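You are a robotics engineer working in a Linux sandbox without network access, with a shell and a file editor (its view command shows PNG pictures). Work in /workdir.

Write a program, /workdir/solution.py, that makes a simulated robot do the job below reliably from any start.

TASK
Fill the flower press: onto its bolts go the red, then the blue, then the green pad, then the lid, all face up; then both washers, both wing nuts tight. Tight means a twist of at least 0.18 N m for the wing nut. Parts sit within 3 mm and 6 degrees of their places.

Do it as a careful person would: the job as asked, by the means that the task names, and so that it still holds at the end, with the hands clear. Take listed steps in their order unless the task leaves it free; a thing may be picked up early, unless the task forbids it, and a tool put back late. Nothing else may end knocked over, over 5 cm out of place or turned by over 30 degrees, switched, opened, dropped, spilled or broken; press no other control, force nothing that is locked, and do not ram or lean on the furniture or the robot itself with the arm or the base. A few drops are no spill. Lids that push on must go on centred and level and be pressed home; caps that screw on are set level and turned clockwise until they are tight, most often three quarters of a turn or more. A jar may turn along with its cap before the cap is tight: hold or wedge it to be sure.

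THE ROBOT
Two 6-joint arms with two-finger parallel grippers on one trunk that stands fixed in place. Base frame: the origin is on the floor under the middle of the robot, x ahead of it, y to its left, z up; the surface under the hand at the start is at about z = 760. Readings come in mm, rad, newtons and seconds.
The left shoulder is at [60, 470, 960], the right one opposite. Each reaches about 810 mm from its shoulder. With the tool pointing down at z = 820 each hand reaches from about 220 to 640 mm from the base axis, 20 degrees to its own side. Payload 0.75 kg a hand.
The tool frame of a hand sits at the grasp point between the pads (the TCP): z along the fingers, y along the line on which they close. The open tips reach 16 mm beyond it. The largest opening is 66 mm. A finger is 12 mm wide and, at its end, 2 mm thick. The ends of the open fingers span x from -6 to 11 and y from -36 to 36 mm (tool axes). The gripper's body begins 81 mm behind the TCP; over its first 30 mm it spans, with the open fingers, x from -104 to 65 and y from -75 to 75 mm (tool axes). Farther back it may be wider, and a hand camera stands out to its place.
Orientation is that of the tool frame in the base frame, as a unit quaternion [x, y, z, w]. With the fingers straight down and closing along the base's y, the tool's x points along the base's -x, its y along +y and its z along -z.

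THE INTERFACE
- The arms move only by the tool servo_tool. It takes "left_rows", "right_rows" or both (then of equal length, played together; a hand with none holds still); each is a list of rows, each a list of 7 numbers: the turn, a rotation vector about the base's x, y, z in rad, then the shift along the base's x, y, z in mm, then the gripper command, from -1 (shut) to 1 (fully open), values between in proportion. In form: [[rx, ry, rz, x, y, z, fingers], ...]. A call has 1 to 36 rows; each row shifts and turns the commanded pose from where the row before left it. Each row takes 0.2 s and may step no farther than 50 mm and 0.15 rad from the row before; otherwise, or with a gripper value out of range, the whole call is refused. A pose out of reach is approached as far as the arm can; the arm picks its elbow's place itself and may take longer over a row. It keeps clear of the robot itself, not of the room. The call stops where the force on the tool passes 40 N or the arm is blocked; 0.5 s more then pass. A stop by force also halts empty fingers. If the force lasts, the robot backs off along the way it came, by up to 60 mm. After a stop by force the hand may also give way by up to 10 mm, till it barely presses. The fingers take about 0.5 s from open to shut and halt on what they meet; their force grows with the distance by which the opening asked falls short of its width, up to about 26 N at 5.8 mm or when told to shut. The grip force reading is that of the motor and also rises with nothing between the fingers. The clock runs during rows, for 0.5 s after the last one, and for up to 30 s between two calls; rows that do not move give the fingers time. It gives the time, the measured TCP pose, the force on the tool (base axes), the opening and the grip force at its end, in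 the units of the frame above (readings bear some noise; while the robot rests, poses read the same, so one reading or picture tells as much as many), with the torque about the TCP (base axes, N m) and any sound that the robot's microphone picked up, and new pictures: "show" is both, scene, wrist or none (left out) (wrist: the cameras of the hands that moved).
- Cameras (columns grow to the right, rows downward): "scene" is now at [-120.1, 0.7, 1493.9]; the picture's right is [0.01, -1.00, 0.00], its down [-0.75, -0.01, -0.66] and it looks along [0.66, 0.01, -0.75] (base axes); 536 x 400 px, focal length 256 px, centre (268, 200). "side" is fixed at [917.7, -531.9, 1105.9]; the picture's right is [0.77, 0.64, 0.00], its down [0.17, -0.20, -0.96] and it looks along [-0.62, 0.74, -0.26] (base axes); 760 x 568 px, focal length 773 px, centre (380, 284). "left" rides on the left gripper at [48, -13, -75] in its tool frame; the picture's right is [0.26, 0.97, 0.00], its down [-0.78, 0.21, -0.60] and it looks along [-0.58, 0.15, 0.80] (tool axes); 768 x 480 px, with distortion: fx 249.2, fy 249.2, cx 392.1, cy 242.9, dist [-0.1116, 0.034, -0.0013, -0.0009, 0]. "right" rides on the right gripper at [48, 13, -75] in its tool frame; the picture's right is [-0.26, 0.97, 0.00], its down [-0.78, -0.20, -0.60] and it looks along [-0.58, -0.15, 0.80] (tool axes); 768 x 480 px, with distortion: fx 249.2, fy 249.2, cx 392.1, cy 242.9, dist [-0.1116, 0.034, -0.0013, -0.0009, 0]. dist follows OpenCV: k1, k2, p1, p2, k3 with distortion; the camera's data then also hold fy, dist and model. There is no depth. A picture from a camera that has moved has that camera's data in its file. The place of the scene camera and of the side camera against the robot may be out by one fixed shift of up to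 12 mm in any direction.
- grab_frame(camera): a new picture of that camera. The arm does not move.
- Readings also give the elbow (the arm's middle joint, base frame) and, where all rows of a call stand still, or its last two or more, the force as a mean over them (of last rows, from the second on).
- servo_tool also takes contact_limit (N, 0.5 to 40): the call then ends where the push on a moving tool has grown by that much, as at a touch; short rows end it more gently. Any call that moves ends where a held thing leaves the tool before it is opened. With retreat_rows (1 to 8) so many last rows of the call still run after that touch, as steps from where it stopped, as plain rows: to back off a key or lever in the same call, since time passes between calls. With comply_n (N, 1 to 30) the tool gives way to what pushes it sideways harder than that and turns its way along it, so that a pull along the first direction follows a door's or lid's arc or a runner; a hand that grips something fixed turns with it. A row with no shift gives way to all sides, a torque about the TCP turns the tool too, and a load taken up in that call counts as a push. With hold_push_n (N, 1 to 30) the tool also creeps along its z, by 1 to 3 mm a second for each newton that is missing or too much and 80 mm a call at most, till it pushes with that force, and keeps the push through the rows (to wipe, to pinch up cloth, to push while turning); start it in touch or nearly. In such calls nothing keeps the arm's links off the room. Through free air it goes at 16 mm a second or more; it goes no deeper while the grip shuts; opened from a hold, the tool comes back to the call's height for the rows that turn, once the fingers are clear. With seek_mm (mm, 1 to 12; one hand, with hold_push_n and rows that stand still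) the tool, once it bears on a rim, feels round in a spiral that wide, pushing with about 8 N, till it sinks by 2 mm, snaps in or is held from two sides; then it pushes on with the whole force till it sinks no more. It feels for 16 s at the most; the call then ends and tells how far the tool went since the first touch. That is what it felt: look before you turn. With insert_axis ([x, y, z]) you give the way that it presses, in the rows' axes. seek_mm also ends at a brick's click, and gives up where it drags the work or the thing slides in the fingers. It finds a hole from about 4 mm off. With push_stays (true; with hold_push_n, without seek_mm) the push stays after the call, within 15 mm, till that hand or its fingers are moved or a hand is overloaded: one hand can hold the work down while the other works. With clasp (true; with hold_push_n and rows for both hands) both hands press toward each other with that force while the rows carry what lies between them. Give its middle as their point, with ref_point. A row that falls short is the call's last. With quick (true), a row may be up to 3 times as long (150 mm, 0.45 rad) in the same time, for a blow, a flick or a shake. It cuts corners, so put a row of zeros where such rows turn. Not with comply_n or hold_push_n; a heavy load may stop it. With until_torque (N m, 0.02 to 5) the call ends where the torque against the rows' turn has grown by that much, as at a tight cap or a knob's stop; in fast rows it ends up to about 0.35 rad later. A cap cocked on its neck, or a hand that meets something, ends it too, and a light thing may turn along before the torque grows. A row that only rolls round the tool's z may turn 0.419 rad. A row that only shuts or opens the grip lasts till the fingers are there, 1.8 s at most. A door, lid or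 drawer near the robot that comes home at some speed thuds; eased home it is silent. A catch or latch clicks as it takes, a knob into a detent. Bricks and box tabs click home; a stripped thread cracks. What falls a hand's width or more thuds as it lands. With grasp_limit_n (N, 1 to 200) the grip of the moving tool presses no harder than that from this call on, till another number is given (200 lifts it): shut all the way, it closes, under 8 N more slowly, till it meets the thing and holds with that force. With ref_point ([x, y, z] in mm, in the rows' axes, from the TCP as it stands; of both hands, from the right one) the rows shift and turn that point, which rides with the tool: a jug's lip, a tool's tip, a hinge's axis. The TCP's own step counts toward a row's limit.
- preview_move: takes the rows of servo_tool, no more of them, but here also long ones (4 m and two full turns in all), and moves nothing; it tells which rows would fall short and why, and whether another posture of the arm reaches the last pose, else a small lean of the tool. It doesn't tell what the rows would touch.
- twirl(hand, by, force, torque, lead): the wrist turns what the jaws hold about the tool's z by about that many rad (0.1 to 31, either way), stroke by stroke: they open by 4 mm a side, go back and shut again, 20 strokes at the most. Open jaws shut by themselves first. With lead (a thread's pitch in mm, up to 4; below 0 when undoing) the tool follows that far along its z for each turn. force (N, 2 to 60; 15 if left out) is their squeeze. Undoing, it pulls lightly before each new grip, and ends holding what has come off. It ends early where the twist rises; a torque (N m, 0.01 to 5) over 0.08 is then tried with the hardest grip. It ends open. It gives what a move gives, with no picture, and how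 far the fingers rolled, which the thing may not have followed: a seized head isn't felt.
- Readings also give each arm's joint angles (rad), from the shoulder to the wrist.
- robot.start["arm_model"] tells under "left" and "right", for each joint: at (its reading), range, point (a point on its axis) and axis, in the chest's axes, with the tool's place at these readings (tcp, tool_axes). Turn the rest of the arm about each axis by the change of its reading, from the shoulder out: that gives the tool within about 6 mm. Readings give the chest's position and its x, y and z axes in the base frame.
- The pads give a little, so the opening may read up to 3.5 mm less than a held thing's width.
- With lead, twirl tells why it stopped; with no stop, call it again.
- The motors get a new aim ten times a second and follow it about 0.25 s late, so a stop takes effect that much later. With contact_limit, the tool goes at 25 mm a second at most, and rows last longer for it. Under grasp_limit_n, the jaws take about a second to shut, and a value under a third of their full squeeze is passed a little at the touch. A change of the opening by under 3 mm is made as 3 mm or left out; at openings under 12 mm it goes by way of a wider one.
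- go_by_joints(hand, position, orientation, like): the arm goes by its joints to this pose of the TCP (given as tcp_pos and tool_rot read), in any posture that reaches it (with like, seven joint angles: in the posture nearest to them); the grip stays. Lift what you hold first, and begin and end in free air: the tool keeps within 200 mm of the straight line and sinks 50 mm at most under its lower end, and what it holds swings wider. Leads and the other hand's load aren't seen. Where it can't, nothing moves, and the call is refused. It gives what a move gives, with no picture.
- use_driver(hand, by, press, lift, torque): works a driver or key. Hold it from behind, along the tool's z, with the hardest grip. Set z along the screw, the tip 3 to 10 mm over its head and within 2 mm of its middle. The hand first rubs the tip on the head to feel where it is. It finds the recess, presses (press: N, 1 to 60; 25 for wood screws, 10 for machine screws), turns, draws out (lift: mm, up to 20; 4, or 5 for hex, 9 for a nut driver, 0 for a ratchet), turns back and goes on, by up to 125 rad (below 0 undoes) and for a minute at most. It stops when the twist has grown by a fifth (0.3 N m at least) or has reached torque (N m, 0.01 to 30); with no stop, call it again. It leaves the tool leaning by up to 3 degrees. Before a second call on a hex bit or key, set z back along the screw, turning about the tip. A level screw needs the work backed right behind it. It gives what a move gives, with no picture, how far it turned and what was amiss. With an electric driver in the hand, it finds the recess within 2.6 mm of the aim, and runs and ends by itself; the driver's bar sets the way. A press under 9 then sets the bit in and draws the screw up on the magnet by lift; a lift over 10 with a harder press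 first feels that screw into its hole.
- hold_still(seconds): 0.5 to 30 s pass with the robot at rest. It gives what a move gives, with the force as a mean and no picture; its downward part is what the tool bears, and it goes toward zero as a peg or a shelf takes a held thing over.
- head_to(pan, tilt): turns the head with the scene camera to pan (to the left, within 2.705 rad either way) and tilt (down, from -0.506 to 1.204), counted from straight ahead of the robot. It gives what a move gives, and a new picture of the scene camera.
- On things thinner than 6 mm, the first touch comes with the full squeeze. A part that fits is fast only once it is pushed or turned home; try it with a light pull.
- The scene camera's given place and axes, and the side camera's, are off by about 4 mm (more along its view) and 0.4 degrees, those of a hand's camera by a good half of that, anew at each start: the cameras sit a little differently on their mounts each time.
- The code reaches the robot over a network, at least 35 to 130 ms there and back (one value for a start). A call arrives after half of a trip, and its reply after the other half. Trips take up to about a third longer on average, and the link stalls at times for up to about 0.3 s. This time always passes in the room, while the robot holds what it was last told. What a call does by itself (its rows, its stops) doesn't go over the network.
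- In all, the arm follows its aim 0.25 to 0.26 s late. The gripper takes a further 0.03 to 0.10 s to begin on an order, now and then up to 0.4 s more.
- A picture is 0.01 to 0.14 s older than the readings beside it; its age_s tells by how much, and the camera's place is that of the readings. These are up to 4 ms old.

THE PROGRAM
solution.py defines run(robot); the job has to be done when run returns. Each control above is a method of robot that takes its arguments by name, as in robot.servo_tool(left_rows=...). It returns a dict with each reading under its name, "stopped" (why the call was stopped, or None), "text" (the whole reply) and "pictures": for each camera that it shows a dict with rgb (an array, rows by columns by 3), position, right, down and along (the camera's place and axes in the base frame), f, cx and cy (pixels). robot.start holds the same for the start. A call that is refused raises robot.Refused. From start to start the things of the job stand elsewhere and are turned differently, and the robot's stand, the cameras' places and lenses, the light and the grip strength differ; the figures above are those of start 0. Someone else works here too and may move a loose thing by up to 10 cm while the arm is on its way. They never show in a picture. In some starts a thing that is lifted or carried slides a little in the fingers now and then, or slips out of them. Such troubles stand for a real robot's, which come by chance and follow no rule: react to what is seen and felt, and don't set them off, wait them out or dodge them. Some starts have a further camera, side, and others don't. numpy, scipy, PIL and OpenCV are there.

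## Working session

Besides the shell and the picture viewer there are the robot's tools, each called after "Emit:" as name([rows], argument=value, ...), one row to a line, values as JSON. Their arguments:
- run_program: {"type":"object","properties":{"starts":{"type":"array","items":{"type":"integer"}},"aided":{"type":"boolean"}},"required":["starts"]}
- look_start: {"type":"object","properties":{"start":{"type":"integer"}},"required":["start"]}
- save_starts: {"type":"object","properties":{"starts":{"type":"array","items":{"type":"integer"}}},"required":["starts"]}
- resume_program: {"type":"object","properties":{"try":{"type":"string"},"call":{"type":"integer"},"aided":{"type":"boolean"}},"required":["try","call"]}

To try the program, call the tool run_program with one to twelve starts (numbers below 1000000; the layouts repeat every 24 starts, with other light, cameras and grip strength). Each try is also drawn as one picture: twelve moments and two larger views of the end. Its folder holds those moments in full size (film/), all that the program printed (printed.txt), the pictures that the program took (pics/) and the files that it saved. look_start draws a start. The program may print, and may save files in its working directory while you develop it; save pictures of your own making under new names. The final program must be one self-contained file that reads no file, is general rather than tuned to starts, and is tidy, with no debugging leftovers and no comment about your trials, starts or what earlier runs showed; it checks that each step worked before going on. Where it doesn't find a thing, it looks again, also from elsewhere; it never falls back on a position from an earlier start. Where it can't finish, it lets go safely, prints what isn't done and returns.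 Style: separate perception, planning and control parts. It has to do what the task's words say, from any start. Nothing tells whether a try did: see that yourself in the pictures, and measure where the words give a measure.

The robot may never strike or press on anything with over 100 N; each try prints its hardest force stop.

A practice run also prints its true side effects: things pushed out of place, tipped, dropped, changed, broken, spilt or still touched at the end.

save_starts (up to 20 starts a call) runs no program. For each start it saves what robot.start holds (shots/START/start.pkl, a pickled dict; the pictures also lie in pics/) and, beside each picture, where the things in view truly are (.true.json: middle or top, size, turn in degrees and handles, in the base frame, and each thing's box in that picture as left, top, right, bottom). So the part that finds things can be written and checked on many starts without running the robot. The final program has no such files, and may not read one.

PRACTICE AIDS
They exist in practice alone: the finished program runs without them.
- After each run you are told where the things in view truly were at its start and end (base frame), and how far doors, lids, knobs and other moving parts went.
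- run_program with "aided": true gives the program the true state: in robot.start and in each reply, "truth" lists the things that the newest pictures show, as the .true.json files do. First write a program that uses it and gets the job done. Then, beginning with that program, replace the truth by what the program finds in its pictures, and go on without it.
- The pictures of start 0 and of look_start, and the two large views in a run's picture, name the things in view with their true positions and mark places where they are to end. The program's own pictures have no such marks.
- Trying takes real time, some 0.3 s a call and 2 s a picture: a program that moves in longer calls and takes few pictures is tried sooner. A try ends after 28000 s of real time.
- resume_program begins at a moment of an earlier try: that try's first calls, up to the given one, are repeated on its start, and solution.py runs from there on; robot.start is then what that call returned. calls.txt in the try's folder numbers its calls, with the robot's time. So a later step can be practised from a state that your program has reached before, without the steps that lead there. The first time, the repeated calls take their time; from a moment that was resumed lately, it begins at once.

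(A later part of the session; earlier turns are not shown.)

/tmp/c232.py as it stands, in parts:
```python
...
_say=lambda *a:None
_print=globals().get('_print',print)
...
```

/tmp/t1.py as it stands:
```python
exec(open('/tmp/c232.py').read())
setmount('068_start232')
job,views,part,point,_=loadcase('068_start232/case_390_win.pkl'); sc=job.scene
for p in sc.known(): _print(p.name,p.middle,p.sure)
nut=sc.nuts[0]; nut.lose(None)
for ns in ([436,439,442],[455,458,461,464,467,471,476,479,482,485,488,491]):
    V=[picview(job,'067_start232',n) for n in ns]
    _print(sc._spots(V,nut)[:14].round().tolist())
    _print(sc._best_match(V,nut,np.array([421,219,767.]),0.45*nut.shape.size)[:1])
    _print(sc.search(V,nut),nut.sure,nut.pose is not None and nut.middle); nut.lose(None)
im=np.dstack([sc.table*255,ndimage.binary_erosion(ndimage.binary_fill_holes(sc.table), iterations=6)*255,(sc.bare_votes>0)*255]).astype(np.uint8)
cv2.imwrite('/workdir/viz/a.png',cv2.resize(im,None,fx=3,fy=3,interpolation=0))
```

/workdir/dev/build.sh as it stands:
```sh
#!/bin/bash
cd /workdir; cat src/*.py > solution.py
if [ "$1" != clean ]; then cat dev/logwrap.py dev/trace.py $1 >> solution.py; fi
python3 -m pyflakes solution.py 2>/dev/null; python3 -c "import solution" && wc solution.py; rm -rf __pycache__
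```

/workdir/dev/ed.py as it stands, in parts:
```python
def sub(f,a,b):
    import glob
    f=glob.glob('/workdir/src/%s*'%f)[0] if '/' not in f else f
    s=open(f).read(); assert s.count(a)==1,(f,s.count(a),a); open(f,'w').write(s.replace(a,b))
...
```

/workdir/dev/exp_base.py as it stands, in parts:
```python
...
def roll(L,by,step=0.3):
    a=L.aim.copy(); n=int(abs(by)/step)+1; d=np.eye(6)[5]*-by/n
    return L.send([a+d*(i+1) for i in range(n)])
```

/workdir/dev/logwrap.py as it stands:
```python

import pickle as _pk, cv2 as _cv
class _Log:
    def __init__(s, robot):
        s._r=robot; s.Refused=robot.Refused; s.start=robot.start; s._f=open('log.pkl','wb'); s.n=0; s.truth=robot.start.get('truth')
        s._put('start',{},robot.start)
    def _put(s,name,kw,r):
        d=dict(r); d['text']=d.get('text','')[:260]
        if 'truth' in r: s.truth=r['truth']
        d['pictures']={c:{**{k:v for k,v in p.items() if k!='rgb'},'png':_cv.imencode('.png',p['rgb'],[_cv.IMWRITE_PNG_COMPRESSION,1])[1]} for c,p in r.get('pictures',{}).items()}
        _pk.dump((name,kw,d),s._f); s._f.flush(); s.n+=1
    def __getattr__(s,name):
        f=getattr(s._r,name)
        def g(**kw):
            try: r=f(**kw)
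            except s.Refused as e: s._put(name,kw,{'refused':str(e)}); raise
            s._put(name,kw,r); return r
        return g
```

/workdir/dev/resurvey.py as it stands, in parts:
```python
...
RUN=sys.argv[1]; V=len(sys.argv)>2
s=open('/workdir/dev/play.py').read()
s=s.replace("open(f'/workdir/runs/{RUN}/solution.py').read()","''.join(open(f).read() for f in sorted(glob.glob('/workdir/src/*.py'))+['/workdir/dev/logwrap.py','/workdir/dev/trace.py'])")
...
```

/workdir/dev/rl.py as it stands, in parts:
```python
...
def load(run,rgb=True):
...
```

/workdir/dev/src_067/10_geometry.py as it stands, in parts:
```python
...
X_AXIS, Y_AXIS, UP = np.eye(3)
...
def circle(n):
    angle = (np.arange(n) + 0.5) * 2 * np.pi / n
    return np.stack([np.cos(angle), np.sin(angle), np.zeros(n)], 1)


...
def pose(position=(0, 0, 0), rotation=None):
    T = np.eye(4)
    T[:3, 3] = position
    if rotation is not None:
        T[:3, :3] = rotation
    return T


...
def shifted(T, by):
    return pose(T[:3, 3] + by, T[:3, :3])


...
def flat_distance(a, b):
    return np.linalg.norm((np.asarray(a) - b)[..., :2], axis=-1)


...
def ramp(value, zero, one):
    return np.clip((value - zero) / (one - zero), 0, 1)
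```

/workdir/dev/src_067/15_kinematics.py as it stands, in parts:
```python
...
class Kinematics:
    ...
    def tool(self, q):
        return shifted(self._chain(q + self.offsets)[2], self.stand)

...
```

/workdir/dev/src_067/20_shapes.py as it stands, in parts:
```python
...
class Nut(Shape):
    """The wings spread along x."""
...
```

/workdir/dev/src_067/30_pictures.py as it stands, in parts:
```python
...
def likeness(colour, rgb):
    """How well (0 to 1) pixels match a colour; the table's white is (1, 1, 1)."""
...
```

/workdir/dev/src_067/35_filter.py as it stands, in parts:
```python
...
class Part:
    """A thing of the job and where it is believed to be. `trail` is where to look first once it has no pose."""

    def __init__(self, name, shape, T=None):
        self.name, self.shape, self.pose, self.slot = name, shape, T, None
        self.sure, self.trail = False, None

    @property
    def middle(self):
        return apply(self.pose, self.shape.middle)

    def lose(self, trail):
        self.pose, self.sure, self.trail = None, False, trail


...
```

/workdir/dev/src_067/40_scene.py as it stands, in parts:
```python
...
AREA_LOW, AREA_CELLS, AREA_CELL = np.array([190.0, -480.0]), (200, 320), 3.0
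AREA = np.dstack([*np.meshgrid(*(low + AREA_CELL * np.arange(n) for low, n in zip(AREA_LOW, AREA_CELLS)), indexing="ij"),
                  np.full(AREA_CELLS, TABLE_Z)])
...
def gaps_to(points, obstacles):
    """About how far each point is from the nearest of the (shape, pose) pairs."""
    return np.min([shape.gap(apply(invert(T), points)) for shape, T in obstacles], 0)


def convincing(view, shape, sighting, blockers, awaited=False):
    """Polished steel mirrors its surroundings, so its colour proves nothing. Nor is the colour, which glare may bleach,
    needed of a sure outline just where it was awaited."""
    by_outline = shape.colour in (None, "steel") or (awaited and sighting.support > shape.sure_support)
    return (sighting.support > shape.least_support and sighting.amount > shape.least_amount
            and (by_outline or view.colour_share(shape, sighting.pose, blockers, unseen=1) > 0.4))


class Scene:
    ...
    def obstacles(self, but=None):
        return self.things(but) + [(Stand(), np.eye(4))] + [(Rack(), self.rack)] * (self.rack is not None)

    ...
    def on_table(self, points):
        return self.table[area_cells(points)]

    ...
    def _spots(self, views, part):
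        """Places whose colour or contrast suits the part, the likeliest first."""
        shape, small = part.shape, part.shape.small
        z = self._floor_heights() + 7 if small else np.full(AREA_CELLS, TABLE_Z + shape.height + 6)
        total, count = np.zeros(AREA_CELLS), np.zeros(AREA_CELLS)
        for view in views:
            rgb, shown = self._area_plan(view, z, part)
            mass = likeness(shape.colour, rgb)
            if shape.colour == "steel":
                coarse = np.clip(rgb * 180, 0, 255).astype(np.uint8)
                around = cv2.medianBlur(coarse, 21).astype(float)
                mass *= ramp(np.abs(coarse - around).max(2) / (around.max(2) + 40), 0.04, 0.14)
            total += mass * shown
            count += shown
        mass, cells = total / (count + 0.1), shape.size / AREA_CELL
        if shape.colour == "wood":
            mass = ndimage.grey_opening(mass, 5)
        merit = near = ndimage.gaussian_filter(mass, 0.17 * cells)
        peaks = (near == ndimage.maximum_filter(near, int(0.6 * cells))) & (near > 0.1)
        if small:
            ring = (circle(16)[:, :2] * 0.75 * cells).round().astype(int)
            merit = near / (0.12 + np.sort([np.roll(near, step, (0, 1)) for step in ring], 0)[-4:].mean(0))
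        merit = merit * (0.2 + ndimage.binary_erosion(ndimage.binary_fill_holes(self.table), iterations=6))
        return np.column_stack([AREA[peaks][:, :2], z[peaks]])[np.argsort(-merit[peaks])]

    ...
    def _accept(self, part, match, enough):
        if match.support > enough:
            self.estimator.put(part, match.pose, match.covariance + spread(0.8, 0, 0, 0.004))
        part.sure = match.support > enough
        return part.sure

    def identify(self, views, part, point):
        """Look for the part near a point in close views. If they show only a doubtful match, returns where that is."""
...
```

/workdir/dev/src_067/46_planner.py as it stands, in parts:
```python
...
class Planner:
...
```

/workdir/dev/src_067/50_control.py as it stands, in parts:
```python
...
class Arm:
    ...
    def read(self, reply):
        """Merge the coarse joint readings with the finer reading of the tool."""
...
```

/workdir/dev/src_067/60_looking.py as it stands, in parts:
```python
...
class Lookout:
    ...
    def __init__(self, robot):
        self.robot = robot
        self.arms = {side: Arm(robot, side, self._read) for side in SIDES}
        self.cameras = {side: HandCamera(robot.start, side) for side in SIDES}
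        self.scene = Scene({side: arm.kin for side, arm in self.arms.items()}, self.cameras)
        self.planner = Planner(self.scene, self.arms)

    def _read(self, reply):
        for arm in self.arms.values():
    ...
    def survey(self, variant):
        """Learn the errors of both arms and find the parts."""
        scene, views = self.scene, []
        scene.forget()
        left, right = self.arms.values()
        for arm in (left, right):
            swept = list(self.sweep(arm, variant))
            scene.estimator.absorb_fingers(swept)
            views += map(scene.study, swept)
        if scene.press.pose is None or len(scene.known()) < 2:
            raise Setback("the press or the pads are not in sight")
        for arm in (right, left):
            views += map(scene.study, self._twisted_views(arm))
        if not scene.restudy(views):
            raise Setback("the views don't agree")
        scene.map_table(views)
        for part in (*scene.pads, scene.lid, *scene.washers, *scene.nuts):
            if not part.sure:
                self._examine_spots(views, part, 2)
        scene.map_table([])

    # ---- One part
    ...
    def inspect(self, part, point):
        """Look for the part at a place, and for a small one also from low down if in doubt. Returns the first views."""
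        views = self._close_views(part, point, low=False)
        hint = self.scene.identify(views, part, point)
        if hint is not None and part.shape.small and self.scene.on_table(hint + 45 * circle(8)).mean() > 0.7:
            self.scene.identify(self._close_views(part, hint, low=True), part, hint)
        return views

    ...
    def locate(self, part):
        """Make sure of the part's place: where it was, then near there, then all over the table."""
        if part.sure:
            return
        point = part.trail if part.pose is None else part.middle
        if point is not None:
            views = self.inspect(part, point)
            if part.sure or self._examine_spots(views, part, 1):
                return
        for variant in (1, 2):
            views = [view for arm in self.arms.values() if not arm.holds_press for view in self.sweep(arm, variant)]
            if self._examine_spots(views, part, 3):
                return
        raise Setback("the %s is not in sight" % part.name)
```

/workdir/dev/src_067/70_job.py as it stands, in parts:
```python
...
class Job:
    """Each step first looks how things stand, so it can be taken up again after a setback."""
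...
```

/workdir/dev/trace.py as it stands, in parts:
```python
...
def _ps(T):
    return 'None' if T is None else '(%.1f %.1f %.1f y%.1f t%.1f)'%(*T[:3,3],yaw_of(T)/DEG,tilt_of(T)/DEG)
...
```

```bash
cd /workdir && cat > /tmp/ev.py <<'EOF'
exec(open('/tmp/c232.py').read())
SIZE=Nut.size; cells=SIZE/AREA_CELL
def contrast_old(rgb,shown,z):
    coarse=np.clip(rgb*180,0,255).astype(np.uint8); around=cv2.medianBlur(coarse,21).astype(float)
    return ramp(np.abs(coarse-around).max(2)/(around.max(2)+40),0.04,0.14)
def mkc(lo,hi,er=2):
  def contrast_new(rgb,shown,z):
    coarse=np.clip(rgb*180,0,255).astype(np.uint8); around=coarse.astype(float)
    for level in np.unique(z[shown]):
        inside=ndimage.binary_erosion(z==level,iterations=er)&shown
        if inside.any():
            near=ndimage.distance_transform_edt(~inside,return_distances=False,return_indices=True)
            around[inside]=cv2.medianBlur(coarse[tuple(near)],21)[inside]
    return ramp(np.abs(coarse-around).max(2)/(around.max(2)+40),lo,hi)
  return contrast_new
def massof(d,con):
    tot=np.zeros(AREA_CELLS); cnt=tot.copy()
    for rgb,shown in d['plans']:
        rgb=rgb.astype(np.float32); tot+=likeness('steel',rgb)*con(rgb,shown,d['z'])*shown; cnt+=shown
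    return tot/(cnt+.1)
def rank(d,mass,k=4,c0=0.12,pw=1):
    near=ndimage.gaussian_filter(mass,0.17*cells)
    peaks=(near==ndimage.maximum_filter(near,int(0.6*cells)))&(near>0.1)
    ring=(circle(16)[:,:2]*0.75*cells).round().astype(int)
    merit=near**pw/(c0+np.sort([np.roll(near,s,(0,1)) for s in ring],0)[-k:].mean(0))
    merit=merit*(0.2+ndimage.binary_erosion(ndimage.binary_fill_holes(d['table']),iterations=6))
    sp=AREA[peaks][:,:2][np.argsort(-merit[peaks])]
    out=[]
    for t in d['truths']:
        oth=d['others']+[u for u in d['truths'] if u is not t]
        s=[p for p in sp if not any(np.linalg.norm(p-o[:2])<0.6*SIZE for o in oth)]
        out.append(next((i for i,p in enumerate(s) if np.linalg.norm(p-t)<16),99))
    return out
if __name__=='__main__' or 1:
  if len(sys.argv)>1:
    M={}
    for f in sorted(glob.glob('/tmp/spots/*.pkl')):
        d=pickle.load(open(f,'rb'))
        m={'old':massof(d,contrast_old),'new':massof(d,mkc(.04,.14)),'new2':massof(d,mkc(.06,.25))}
        del d['plans']; d['m']={k:v.astype(np.float32) for k,v in m.items()}; M[d['name']]=d
    pickle.dump(M,open('/tmp/masses.pkl','wb'))
EOF
cat > /tmp/ev2.py <<'EOF'
exec(open('/tmp/ev.py').read())
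M=pickle.load(open('/tmp/masses.pkl','rb'))
def rep(key,**k):
    R={n:rank(d,d['m'][key],**k) for n,d in M.items()}
    s=''
    for c in 'cs':
        r=np.concatenate([v for n,v in R.items() if n[0]==c]); s+=' | %s n%d top1 %d top3 %d top5 %d top10 %d none %d'%(c,len(r),(r<1).sum(),(r<3).sum(),(r<5).sum(),(r<10).sum(),(r==99).sum())
    _print(key,k,s,[v for n,v in R.items() if n[0]=='x']); return R
for key in ('old','new','new2'):
    rep(key); rep(key,k=8); rep(key,k=8,c0=.25)
EOF
export OMP_NUM_THREADS=1 OPENBLAS_NUM_THREADS=1; time python3 /tmp/ev.py make; time python3 /tmp/ev2.py
```

```text
old {}  | c n202 top1 183 top3 193 top5 199 top10 200 none 2 | s n116 top1 111 top3 113 top5 115 top10 115 none 0 [[11], [25]]
old {'k': 8}  | c n202 top1 183 top3 195 top5 198 top10 200 none 2 | s n116 top1 105 top3 112 top5 113 top10 115 none 0 [[11], [31]]
old {'k': 8, 'c0': 0.25}  | c n202 top1 190 top3 198 top5 200 top10 200 none 2 | s n116 top1 107 top3 114 top5 115 top10 116 none 0 [[11], [22]]
new {}  | c n202 top1 193 top3 200 top5 200 top10 201 none 1 | s n116 top1 112 top3 116 top5 116 top10 116 none 0 [[0], [0]]
new {'k': 8}  | c n202 top1 193 top3 201 top5 201 top10 201 none 1 | s n116 top1 111 top3 115 top5 115 top10 116 none 0 [[0], [0]]
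new {'k': 8, 'c0': 0.25}  | c n202 top1 200 top3 201 top5 201 top10 201 none 1 | s n116 top1 115 top3 116 top5 116 top10 116 none 0 [[0], [0]]
new2 {}  | c n202 top1 199 top3 201 top5 201 top10 201 none 1 | s n116 top1 115 top3 116 top5 116 top10 116 none 0 [[0], [0]]
new2 {'k': 8}  | c n202 top1 200 top3 201 top5 201 top10 201 none 1 | s n116 top1 115 top3 116 top5 116 top10 116 none 0 [[0], [0]]
new2 {'k': 8, 'c0': 0.25}  | c n202 top1 200 top3 201 top5 201 top10 201 none 1 | s n116 top1 114 top3 116 top5 116 top10 116 none 0 [[0], [0]]
real	1m2.330s
user	0m55.158s
sys	0m5.322s

real	0m26.337s
user	0m18.790s
sys	0m7.210s
```

```bash
cd /workdir && cat > /tmp/ev3.py <<'EOF'
exec(open('/tmp/ev.py').read())
M=pickle.load(open('/tmp/masses.pkl','rb'))
for key in ('old','new','new2'):
    v=[]
    for n,d in M.items():
        near=ndimage.gaussian_filter(d['m'][key],0.17*cells)
        for t,r in zip(d['truths'],rank(d,d['m'][key])): v.append((round(float(near[np.linalg.norm(AREA[...,:2]-t,axis=2)<14].max()),2),r,n))
    _print(key,sorted(v)[:8],np.median([a[0] for a in v])); _print('   ',[a for a in v if a[1]>0 and key=='new2'])
EOF
export OMP_NUM_THREADS=1 OPENBLAS_NUM_THREADS=1; python3 /tmp/ev3.py; cat dev/ed.py; grep -n "def flat_distance" -A4 src/10_geometry.py; sed -n 40,145p src/65_handling.py
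```

```text
old [(0.36, 99, 'c059_start225_334'), (0.48, 0, 'c065_start224_642'), (0.48, 99, 'c066_start303_383'), (0.55, 0, 'c053_start189_419'), (0.56, 0, 'c066_start301_714'), (0.59, 0, 'c055_start193_649'), (0.59, 0, 'c066_start310_447'), (0.6, 0, 'c055_start197_337')] 0.89
    []
new [(0.44, 0, 'c059_start225_334'), (0.44, 99, 'c066_start303_383'), (0.48, 0, 'c065_start224_642'), (0.55, 0, 'c053_start189_419'), (0.56, 0, 'c066_start301_714'), (0.59, 0, 'c055_start193_649'), (0.59, 0, 'c066_start310_447'), (0.6, 0, 'c055_start197_337')] 0.89
    []
new2 [(0.33, 0, 'c059_start225_334'), (0.36, 99, 'c066_start303_383'), (0.38, 0, 'c065_start224_642'), (0.42, 0, 'c053_start189_419'), (0.43, 0, 'c066_start301_714'), (0.47, 0, 'c059_start226_372'), (0.48, 0, 'c059_start221_487'), (0.48, 0, 'c066_start310_447')] 0.78
    [(0.36, 99, 'c066_start303_383'), (0.78, 1, 'c066_start304_416'), (0.69, 1, 'c066_start306_447'), (0.73, 1, 's059_start225')]
def sub(f,a,b):
    import glob
    f=glob.glob('/workdir/src/%s*'%f)[0] if '/' not in f else f
    s=open(f).read(); assert s.count(a)==1,(f,s.count(a),a); open(f,'w').write(s.replace(a,b))
def redef(f,name,new):
    "replace a whole def or class"
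    import glob,ast
    f=glob.glob('/workdir/src/%s*'%f)[0]; s=open(f).read(); L=s.split('\n')
    cls,_,fn=name.rpartition('.'); t=ast.parse(s)
    if cls: t=[n for n in t.body if getattr(n,'name',0)==cls][0]
    ns=[n for n in ast.walk(t) if isinstance(n,(ast.FunctionDef,ast.ClassDef)) and n.name==fn]; assert len(ns)==1,(name,len(ns)); n=ns[0]
    a=min([n.lineno]+[d.lineno for d in n.decorator_list])-1
    if new.strip(): L[a:n.end_lineno]=new.strip('\n').split('\n')
    else: L[a:n.end_lineno+1]=[]
    open(f,'w').write('\n'.join(L))
103:def flat_distance(a, b):
104-    return np.linalg.norm((np.asarray(a) - b)[..., :2], axis=-1)
105-
106-
107-def azimuth_of(v):
        arm, part = move.arm, move.part
        self.attempt = Attempt(arm, part, move.grip.tool[:3, 2], move.goal[:3, 3])
        self.travel(arm, move.grip.above(55))
        arm.open_to(max(move.grip.opening, 44))
        self.scene.estimator.loosen_height(arm.side)
        part.sure = False
        for height in (55, 20, 35):
            self.go_straight(arm, move.grip.above(height), 90)
            if self.scene.track(self.look(arm), part) and height < 55:
                break
        else:
            raise Setback("the %s is no longer where it was" % part.name)
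        grip = move.grip
        arm.open_to(grip.opening)
        self._lower_around(arm, grip)
        if not arm.shut_on(grip.widths):
            raise Setback("the fingers missed the %s" % part.name)
        hold = invert(arm.tool) @ part.pose
        across = apply(hold, part.shape.hull)[:, 1]
        arm.load = Load(part, shifted(hold, -Y_AXIS * (across.min() + across.max()) / 2), grip, part.pose)
        part.lose(part.middle)

    def _lower_around(self, arm, grip):
        for height, lift in ((12, 2.5), (0, 0.7)):
            self.go_straight(arm, grip.above(height), 40, learn=bool(height))
            if arm.settle(grip.above(height), FINGERTIP, 0.7 + height / 12, lift, tries=5) > 4 + height / 4:
                raise Setback("the %s hand is held up" % arm.side)
        if grip.bear:
            arm.bear_down(grip.bear)

    @staticmethod
    def check_load(arm):
        if not arm.holds(arm.load.grip.widths):
            raise Setback("the %s has slipped" % arm.load.part.name)

    def let_go(self, arm, z=None):
        """Open and rise. The part is expected where it was held, or level below there at the height z."""
        load, arm.load = arm.load, None
        T = arm.tool @ load.hold
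        self.scene.estimator.put(load.part, T if z is None else level_pose(*T[:2, 3], z, yaw_of(T)), spread(1.5, 1.5, 0.02, 0.03))
        arm.open_to(load.grip.opening)
        self.go_straight(arm, shifted(arm.tool, UP * 45), learn=False)

    def _lay_flat(self, arm):
        """Lower the upper end of a slab that stands on the other end, as far as the hand can. It swivels in the fingers."""
        slab, start, path = arm.load.part, arm.tool, []
        corners = apply(start @ arm.load.hold, slab.shape.hull)
        lever = apply(start, FINGERTIP) - corners[np.argsort(corners[:, 2])[:2]].mean(0)
        for angle in np.arange(4 * DEG, 86 * DEG - angle_between(lever, UP), 4 * DEG):
            tool = shifted(start, turn(unit(np.cross(UP, lever)) * angle) @ lever - lever)
            if np.isinf(self.planner.strain(arm, tool) + self.planner.crowding(arm, tool, SLAB_OPENING, slab)):
                break
            path.append(self.planner.joints(arm, tool))
        if path:
            arm.glide(path, speed=40, learn=False)

    def _shed(self, arm, released):
        """A nut may stay wedged on a finger by its wings: feel for it, and press it off where it was to be left."""
        opening = arm.fingers
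        for depth in (8, 12, 16, 16):
            wedged = arm.shut_on((5, FULL_OPENING))
            arm.open_to(opening)
            if not wedged:
                return
            self.go_straight(arm, released, 30, learn=False)
            arm.bear_down(depth)
            self.go_straight(arm, shifted(released, UP * 45), learn=False)

    def put_down(self, arm, goal):
        """How the part has come to rest remains to be seen."""
        part, tool = arm.load.part, goal @ invert(arm.load.hold)
        self.travel(arm, shifted(tool, UP * 10))
        self.check_load(arm)
        self.go_straight(arm, shifted(tool, UP * 1.5), 25)
        arm.settle(shifted(tool, UP * 1.5), FINGERTIP, 3, 1.2, 0.05, tries=3)
        arm.bear_down(1.5)
        if not part.shape.small and abs(goal[2, 0]) > 0.8:
            self._lay_flat(arm)
        self.let_go(arm)
        part.lose(self.scene.spot_under(part.middle))
        if part in self.scene.nuts:
            self._shed(arm, tool)

    def carry(self, move):
        self.pick(move)
        self.put_down(move.arm, move.goal)

    def _put_back(self, arm):
        """Set the load down as it lay or, if the hand can't do that, as the hand stood."""
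        load = arm.load
        if self.planner.best_goal(arm, load.part, load.hold, load.grip.opening, [Goal(load.origin, 0)]):
            self.put_down(arm, load.origin)
        else:
            now, before = (apply(T, load.part.shape.hull)[:, 2].min() for T in (load.grip.tool @ load.hold, load.origin))
            self.put_down(arm, shifted(load.grip.tool @ load.hold, UP * max(before - now, 0)))

    def _free(self, arm):
        if arm.load and arm.opening < 1:
            arm.load.part.lose(self.scene.spot_under(apply(arm.tool, FINGERTIP)))
            arm.load = None
        if arm.load and arm.load.origin is not None:
            with contextlib.suppress(Setback):
                self._put_back(arm)
        if arm.load:
            self.let_go(arm)
        elif apply(arm.tool, FINGERTIP)[2] < OVERHEAD:
```

```bash
cd /workdir && cat > /tmp/e1.py <<'EOF'
import sys; sys.path.insert(0,'/workdir/dev')
from ed import *
sub('40','''def convincing(view,''','''def standing_out(rgb, shown, levels):
    """How much (0 to 1) each cell of a map differs from the surface around it. Each level is a surface of its own."""
    coarse = np.clip(rgb * 180, 0, 255).astype(np.uint8)
    around = coarse.astype(float)
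    for level in np.unique(levels[shown]):
        inside = shown & ndimage.binary_erosion(levels == level, iterations=2)
        if inside.any():
            nearest = ndimage.distance_transform_edt(~inside, return_distances=False, return_indices=True)
            around[inside] = cv2.medianBlur(coarse[tuple(nearest)], 21)[inside]
    return ramp(np.abs(coarse - around).max(2) / (around.max(2) + 40), 0.06, 0.25)


def convincing(view,''')
sub('40','''                coarse = np.clip(rgb * 180, 0, 255).astype(np.uint8)
                around = cv2.medianBlur(coarse, 21).astype(float)
                mass *= ramp(np.abs(coarse - around).max(2) / (around.max(2) + 40), 0.04, 0.14)
''','''                mass *= standing_out(rgb, shown, z)
''')
sub('40','''iterations=6))
        return np.column_stack''','''iterations=6))
        for blank in part.blanks:
            merit[flat_distance(AREA, blank) < 18] *= 0.4
        return np.column_stack''')
sub('40','''        part.sure = match.support > enough
        return part.sure''','''        part.sure = match.support > enough
        if part.sure:
            part.blanks.clear()
        return part.sure''')
sub('35','''`trail` is where to look first once it has no pose."""''','''`trail` is where to look first once it has no pose,
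    and `blanks` are the spots that have since been examined in vain."""''')
sub('35','''        self.sure, self.trail = False, None
''','''        self.sure, self.trail, self.blanks = False, None, []
''')
sub('60','''            if not part.sure:
                self.inspect(part, spot)
        return part.sure''','''            if not part.sure:
                part.blanks.append(spot)
                self.inspect(part, spot)
        return part.sure''')
sub('60','''        for variant in (1, 2):
''','''        for variant in itertools.islice(self.variants, 2):
''')
sub('60','''        self.planner = Planner(self.scene, self.arms)
''','''        self.planner = Planner(self.scene, self.arms)
        self.variants = itertools.count(1)
''')
EOF
python3 /tmp/e1.py && diff -r dev/src_067 src; dev/build.sh; grep -n "def viewpoint" -A22 src/46_planner.py; grep -n "def close_viewpoints" -A28 src/46_planner.py
```

```text
diff -r dev/src_067/35_filter.py src/35_filter.py
10c10,11
<     """A thing of the job and where it is believed to be. `trail` is where to look first once it has no pose."""
---
>     """A thing of the job and where it is believed to be. `trail` is where to look first once it has no pose,
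>     and `blanks` are the spots that have since been examined in vain."""
14c15
<         self.sure, self.trail = False, None
---
>         self.sure, self.trail, self.blanks = False, None, []
diff -r dev/src_067/40_scene.py src/40_scene.py
25a26,37
> def standing_out(rgb, shown, levels):
>     """How much (0 to 1) each cell of a map differs from the surface around it. Each level is a surface of its own."""
>     coarse = np.clip(rgb * 180, 0, 255).astype(np.uint8)
>     around = coarse.astype(float)
>     for level in np.unique(levels[shown]):
>         inside = shown & ndimage.binary_erosion(levels == level, iterations=2)
>         if inside.any():
>             nearest = ndimage.distance_transform_edt(~inside, return_distances=False, return_indices=True)
>             around[inside] = cv2.medianBlur(coarse[tuple(nearest)], 21)[inside]
>     return ramp(np.abs(coarse - around).max(2) / (around.max(2) + 40), 0.06, 0.25)
> 
> 
124,126c136
<                 coarse = np.clip(rgb * 180, 0, 255).astype(np.uint8)
<                 around = cv2.medianBlur(coarse, 21).astype(float)
<                 mass *= ramp(np.abs(coarse - around).max(2) / (around.max(2) + 40), 0.04, 0.14)
---
>                 mass *= standing_out(rgb, shown, z)
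137a148,149
>         for blank in part.blanks:
>             merit[flat_distance(AREA, blank) < 18] *= 0.4
239a252,253
>         if part.sure:
>             part.blanks.clear()
diff -r dev/src_067/60_looking.py src/60_looking.py
20a21
>         self.variants = itertools.count(1)
127a129
>                 part.blanks.append(spot)
140c142
<         for variant in (1, 2):
---
>         for variant in itertools.islice(self.variants, 2):
  3014  17765 152153 solution.py
303:    def viewpoint(arm, camera, point, distance, axes, slant=0.14, floor=OVERHEAD):
304-        """A pose with about these axes that shows the point from a distance; it leans as far as reach demands."""
305-        outward, skin = unit((point - arm.kin.shoulder) * [1, 1, 0]), gripper(FULL_OPENING).skin
306-        for lean in np.arange(0, 61, 3) * DEG:
307-            R = turn(np.cross(outward, UP) * lean) @ axes
308-            T = pose(point - R @ (camera.mount[:3, 3] + unit([-slant, 0, 1]) * distance), R)
309-            T = shifted(T, UP * max(0.0, floor + 8 - apply(T, skin)[:, 2].min()))
310-            if arm.kin.solve(T, 0.12) is not None and arm.kin.slack(T) > 22:
311-                return T
312-        return None
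313-
314-    def close_viewpoints(self, arm, camera, part, point, low):
315-        """Poses all around that show the place from overhead or from low down, the clearest first."""
316-        points, clear = point + circle(10) * min(0.5 * part.shape.size, 70), camera.clear_pixels(FULL_OPENING)
317-        blockers, options = self.scene.things(part) + [self.other_hand(arm)], []
318-        distance, floor = (135, point[2] + 22) if low else (185 if part.shape.small else 215, OVERHEAD)
319-        for wrist in np.array([-35, 35, 100, -100, 0] if low else [0, 70, -70, 135, -135]) * DEG:
320-            T = self.viewpoint(arm, camera, point, distance, hand_axes(self.azimuth_at(arm, point, wrist)), 0.3, floor)
321-            if T is not None and self.crowding(arm, T, FULL_OPENING) < 0.1:
322-                options.append((round(camera.sees(T @ camera.mount, points, clear, blockers).mean() * 3), T))
323-        return [T for _, T in sorted(options, key=lambda option: -option[0])]
324-
325-    def peeks(self, arm, camera, tool, points):
314:    def close_viewpoints(self, arm, camera, part, point, low):
315-        """Poses all around that show the place from overhead or from low down, the clearest first."""
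316-        points, clear = point + circle(10) * min(0.5 * part.shape.size, 70), camera.clear_pixels(FULL_OPENING)
317-        blockers, options = self.scene.things(part) + [self.other_hand(arm)], []
318-        distance, floor = (135, point[2] + 22) if low else (185 if part.shape.small else 215, OVERHEAD)
319-        for wrist in np.array([-35, 35, 100, -100, 0] if low else [0, 70, -70, 135, -135]) * DEG:
320-            T = self.viewpoint(arm, camera, point, distance, hand_axes(self.azimuth_at(arm, point, wrist)), 0.3, floor)
321-            if T is not None and self.crowding(arm, T, FULL_OPENING) < 0.1:
322-                options.append((round(camera.sees(T @ camera.mount, points, clear, blockers).mean() * 3), T))
323-        return [T for _, T in sorted(options, key=lambda option: -option[0])]
324-
325-    def peeks(self, arm, camera, tool, points):
326-        """Two level shifts of this pose after which the camera sees the points past the load, from different sides."""
327-        clear, shape, options = camera.clear_pixels(arm.opening), arm.load.part.shape, []
328-        for radius, direction in itertools.product((20, 35, 50) if shape.small else (20, 35, 50, 70, 95, 120), circle(16)):
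329-            T = shifted(tool, radius * direction)
330-            if arm.kin.solve(T) is not None and least_gap(apply(T, gripper(FULL_OPENING).skin), [self.other_hand(arm)]) > 8:
331-                place = T @ camera.mount
332-                shown = camera.sees(place, points, clear, [(shape, T @ arm.load.hold)]).mean()
333-                options.append((4 * shown - radius / 150, (place[:3, 3] - points.mean(0))[:2], radius * direction))
334-        if not options:
335-            raise Setback("there is no room to look at the bolts")
336-        _, sight, first = max(options, key=lambda option: option[0])
337-        sideways = unit(sight)[::-1] * [1, -1]
338-        return [max(options, key=lambda option: option[0] + min(abs(option[1] @ sideways) / 60, 1))[2], first]
```

```bash
cd /workdir && python3 - <<'EOF'
import sys; sys.path.insert(0,'/workdir/dev')
from ed import *
sub('35','''and `blanks` are the spots that have since been examined in vain."""''','''and `blanks` are the spots examined in vain since it was last found."""''')
EOF
cat > dev/shift.py <<'EOF'

# test only: give the program a false belief of a small part's place, to exercise its search
_rng=np.random.default_rng(5)
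def _mislead(job,part):
    sc=job.scene
    if part.pose is None or not part.sure: return
    for _ in range(200):
        a=_rng.uniform(0,2*np.pi); T=shifted(part.pose,np.array([np.cos(a),np.sin(a),0])*_rng.uniform(55,100)); p=T[:3,3]
        if 300<p[0]<520 and abs(p[1])<300 and sc.on_table(p+30*circle(8)).all() and gaps_to(p[None]+UP*5,sc.obstacles(part))[0]>35:
            _say('MISLEAD',part.name,_ps(part.pose),_ps(T)); part.pose=T; return
_steps=Job.steps
def _st(job):
    global _rng
    _rng=np.random.default_rng(int(abs(job.arms['left'].tool[0,3])*100))
    for name,step in _steps(job):
        pick={'put the left washer on':lambda:job.scene.washers[_rng.integers(2)],'stand the wing nuts up':lambda:job.scene.nuts[_rng.integers(2)],
              'tighten the left wing nut':lambda:job.scene.nuts[0]}.get(name)
        if pick: yield 'mislead',lambda pick=pick:_mislead(job,pick())
        yield name,step
Job.steps=_st
EOF
dev/build.sh dev/shift.py; sed -i 's/^def loadcase(p): .*/def loadcase(p):\n    c=U(open("\/workdir\/runs\/"+p,"rb")).load(); s=c[0].scene\n    for q in (s.press,s.lid,*s.pads,*s.washers,*s.nuts): q.__dict__.setdefault("blanks",[])\n    return c/' /tmp/c232.py
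export OMP_NUM_THREADS=1 OPENBLAS_NUM_THREADS=1; python3 /tmp/t1.py
```

```text
  3034  17846 153220 solution.py
press [466.26  79.22 813.23] True
wing nut [430.73 -76.91 766.32] True
[[424.0, 225.0, 767.0], [700.0, 261.0, 767.0], [265.0, 276.0, 773.0], [469.0, 180.0, 767.0], [367.0, 261.0, 773.0], [589.0, 411.0, 767.0], [535.0, 462.0, 767.0], [346.0, 444.0, 767.0], [508.0, 423.0, 767.0], [403.0, 354.0, 767.0], [247.0, 345.0, 767.0], [487.0, 378.0, 767.0], [529.0, 357.0, 767.0], [304.0, 441.0, 767.0]]
(0.5010279725836866,)
[] True [422.37 221.51 766.4 ]
[[421.0, 222.0, 767.0], [757.0, -87.0, 767.0], [760.0, 264.0, 767.0], [457.0, 180.0, 767.0], [436.0, -75.0, 767.0], [691.0, 168.0, 767.0], [655.0, -69.0, 767.0], [697.0, 240.0, 767.0], [466.0, -21.0, 767.0], [694.0, 201.0, 767.0], [652.0, -9.0, 767.0], [649.0, 15.0, 767.0], [424.0, -60.0, 767.0], [715.0, -90.0, 767.0]]
(0.5166878304731091,)
[] True [422.36 222.42 766.38]
```

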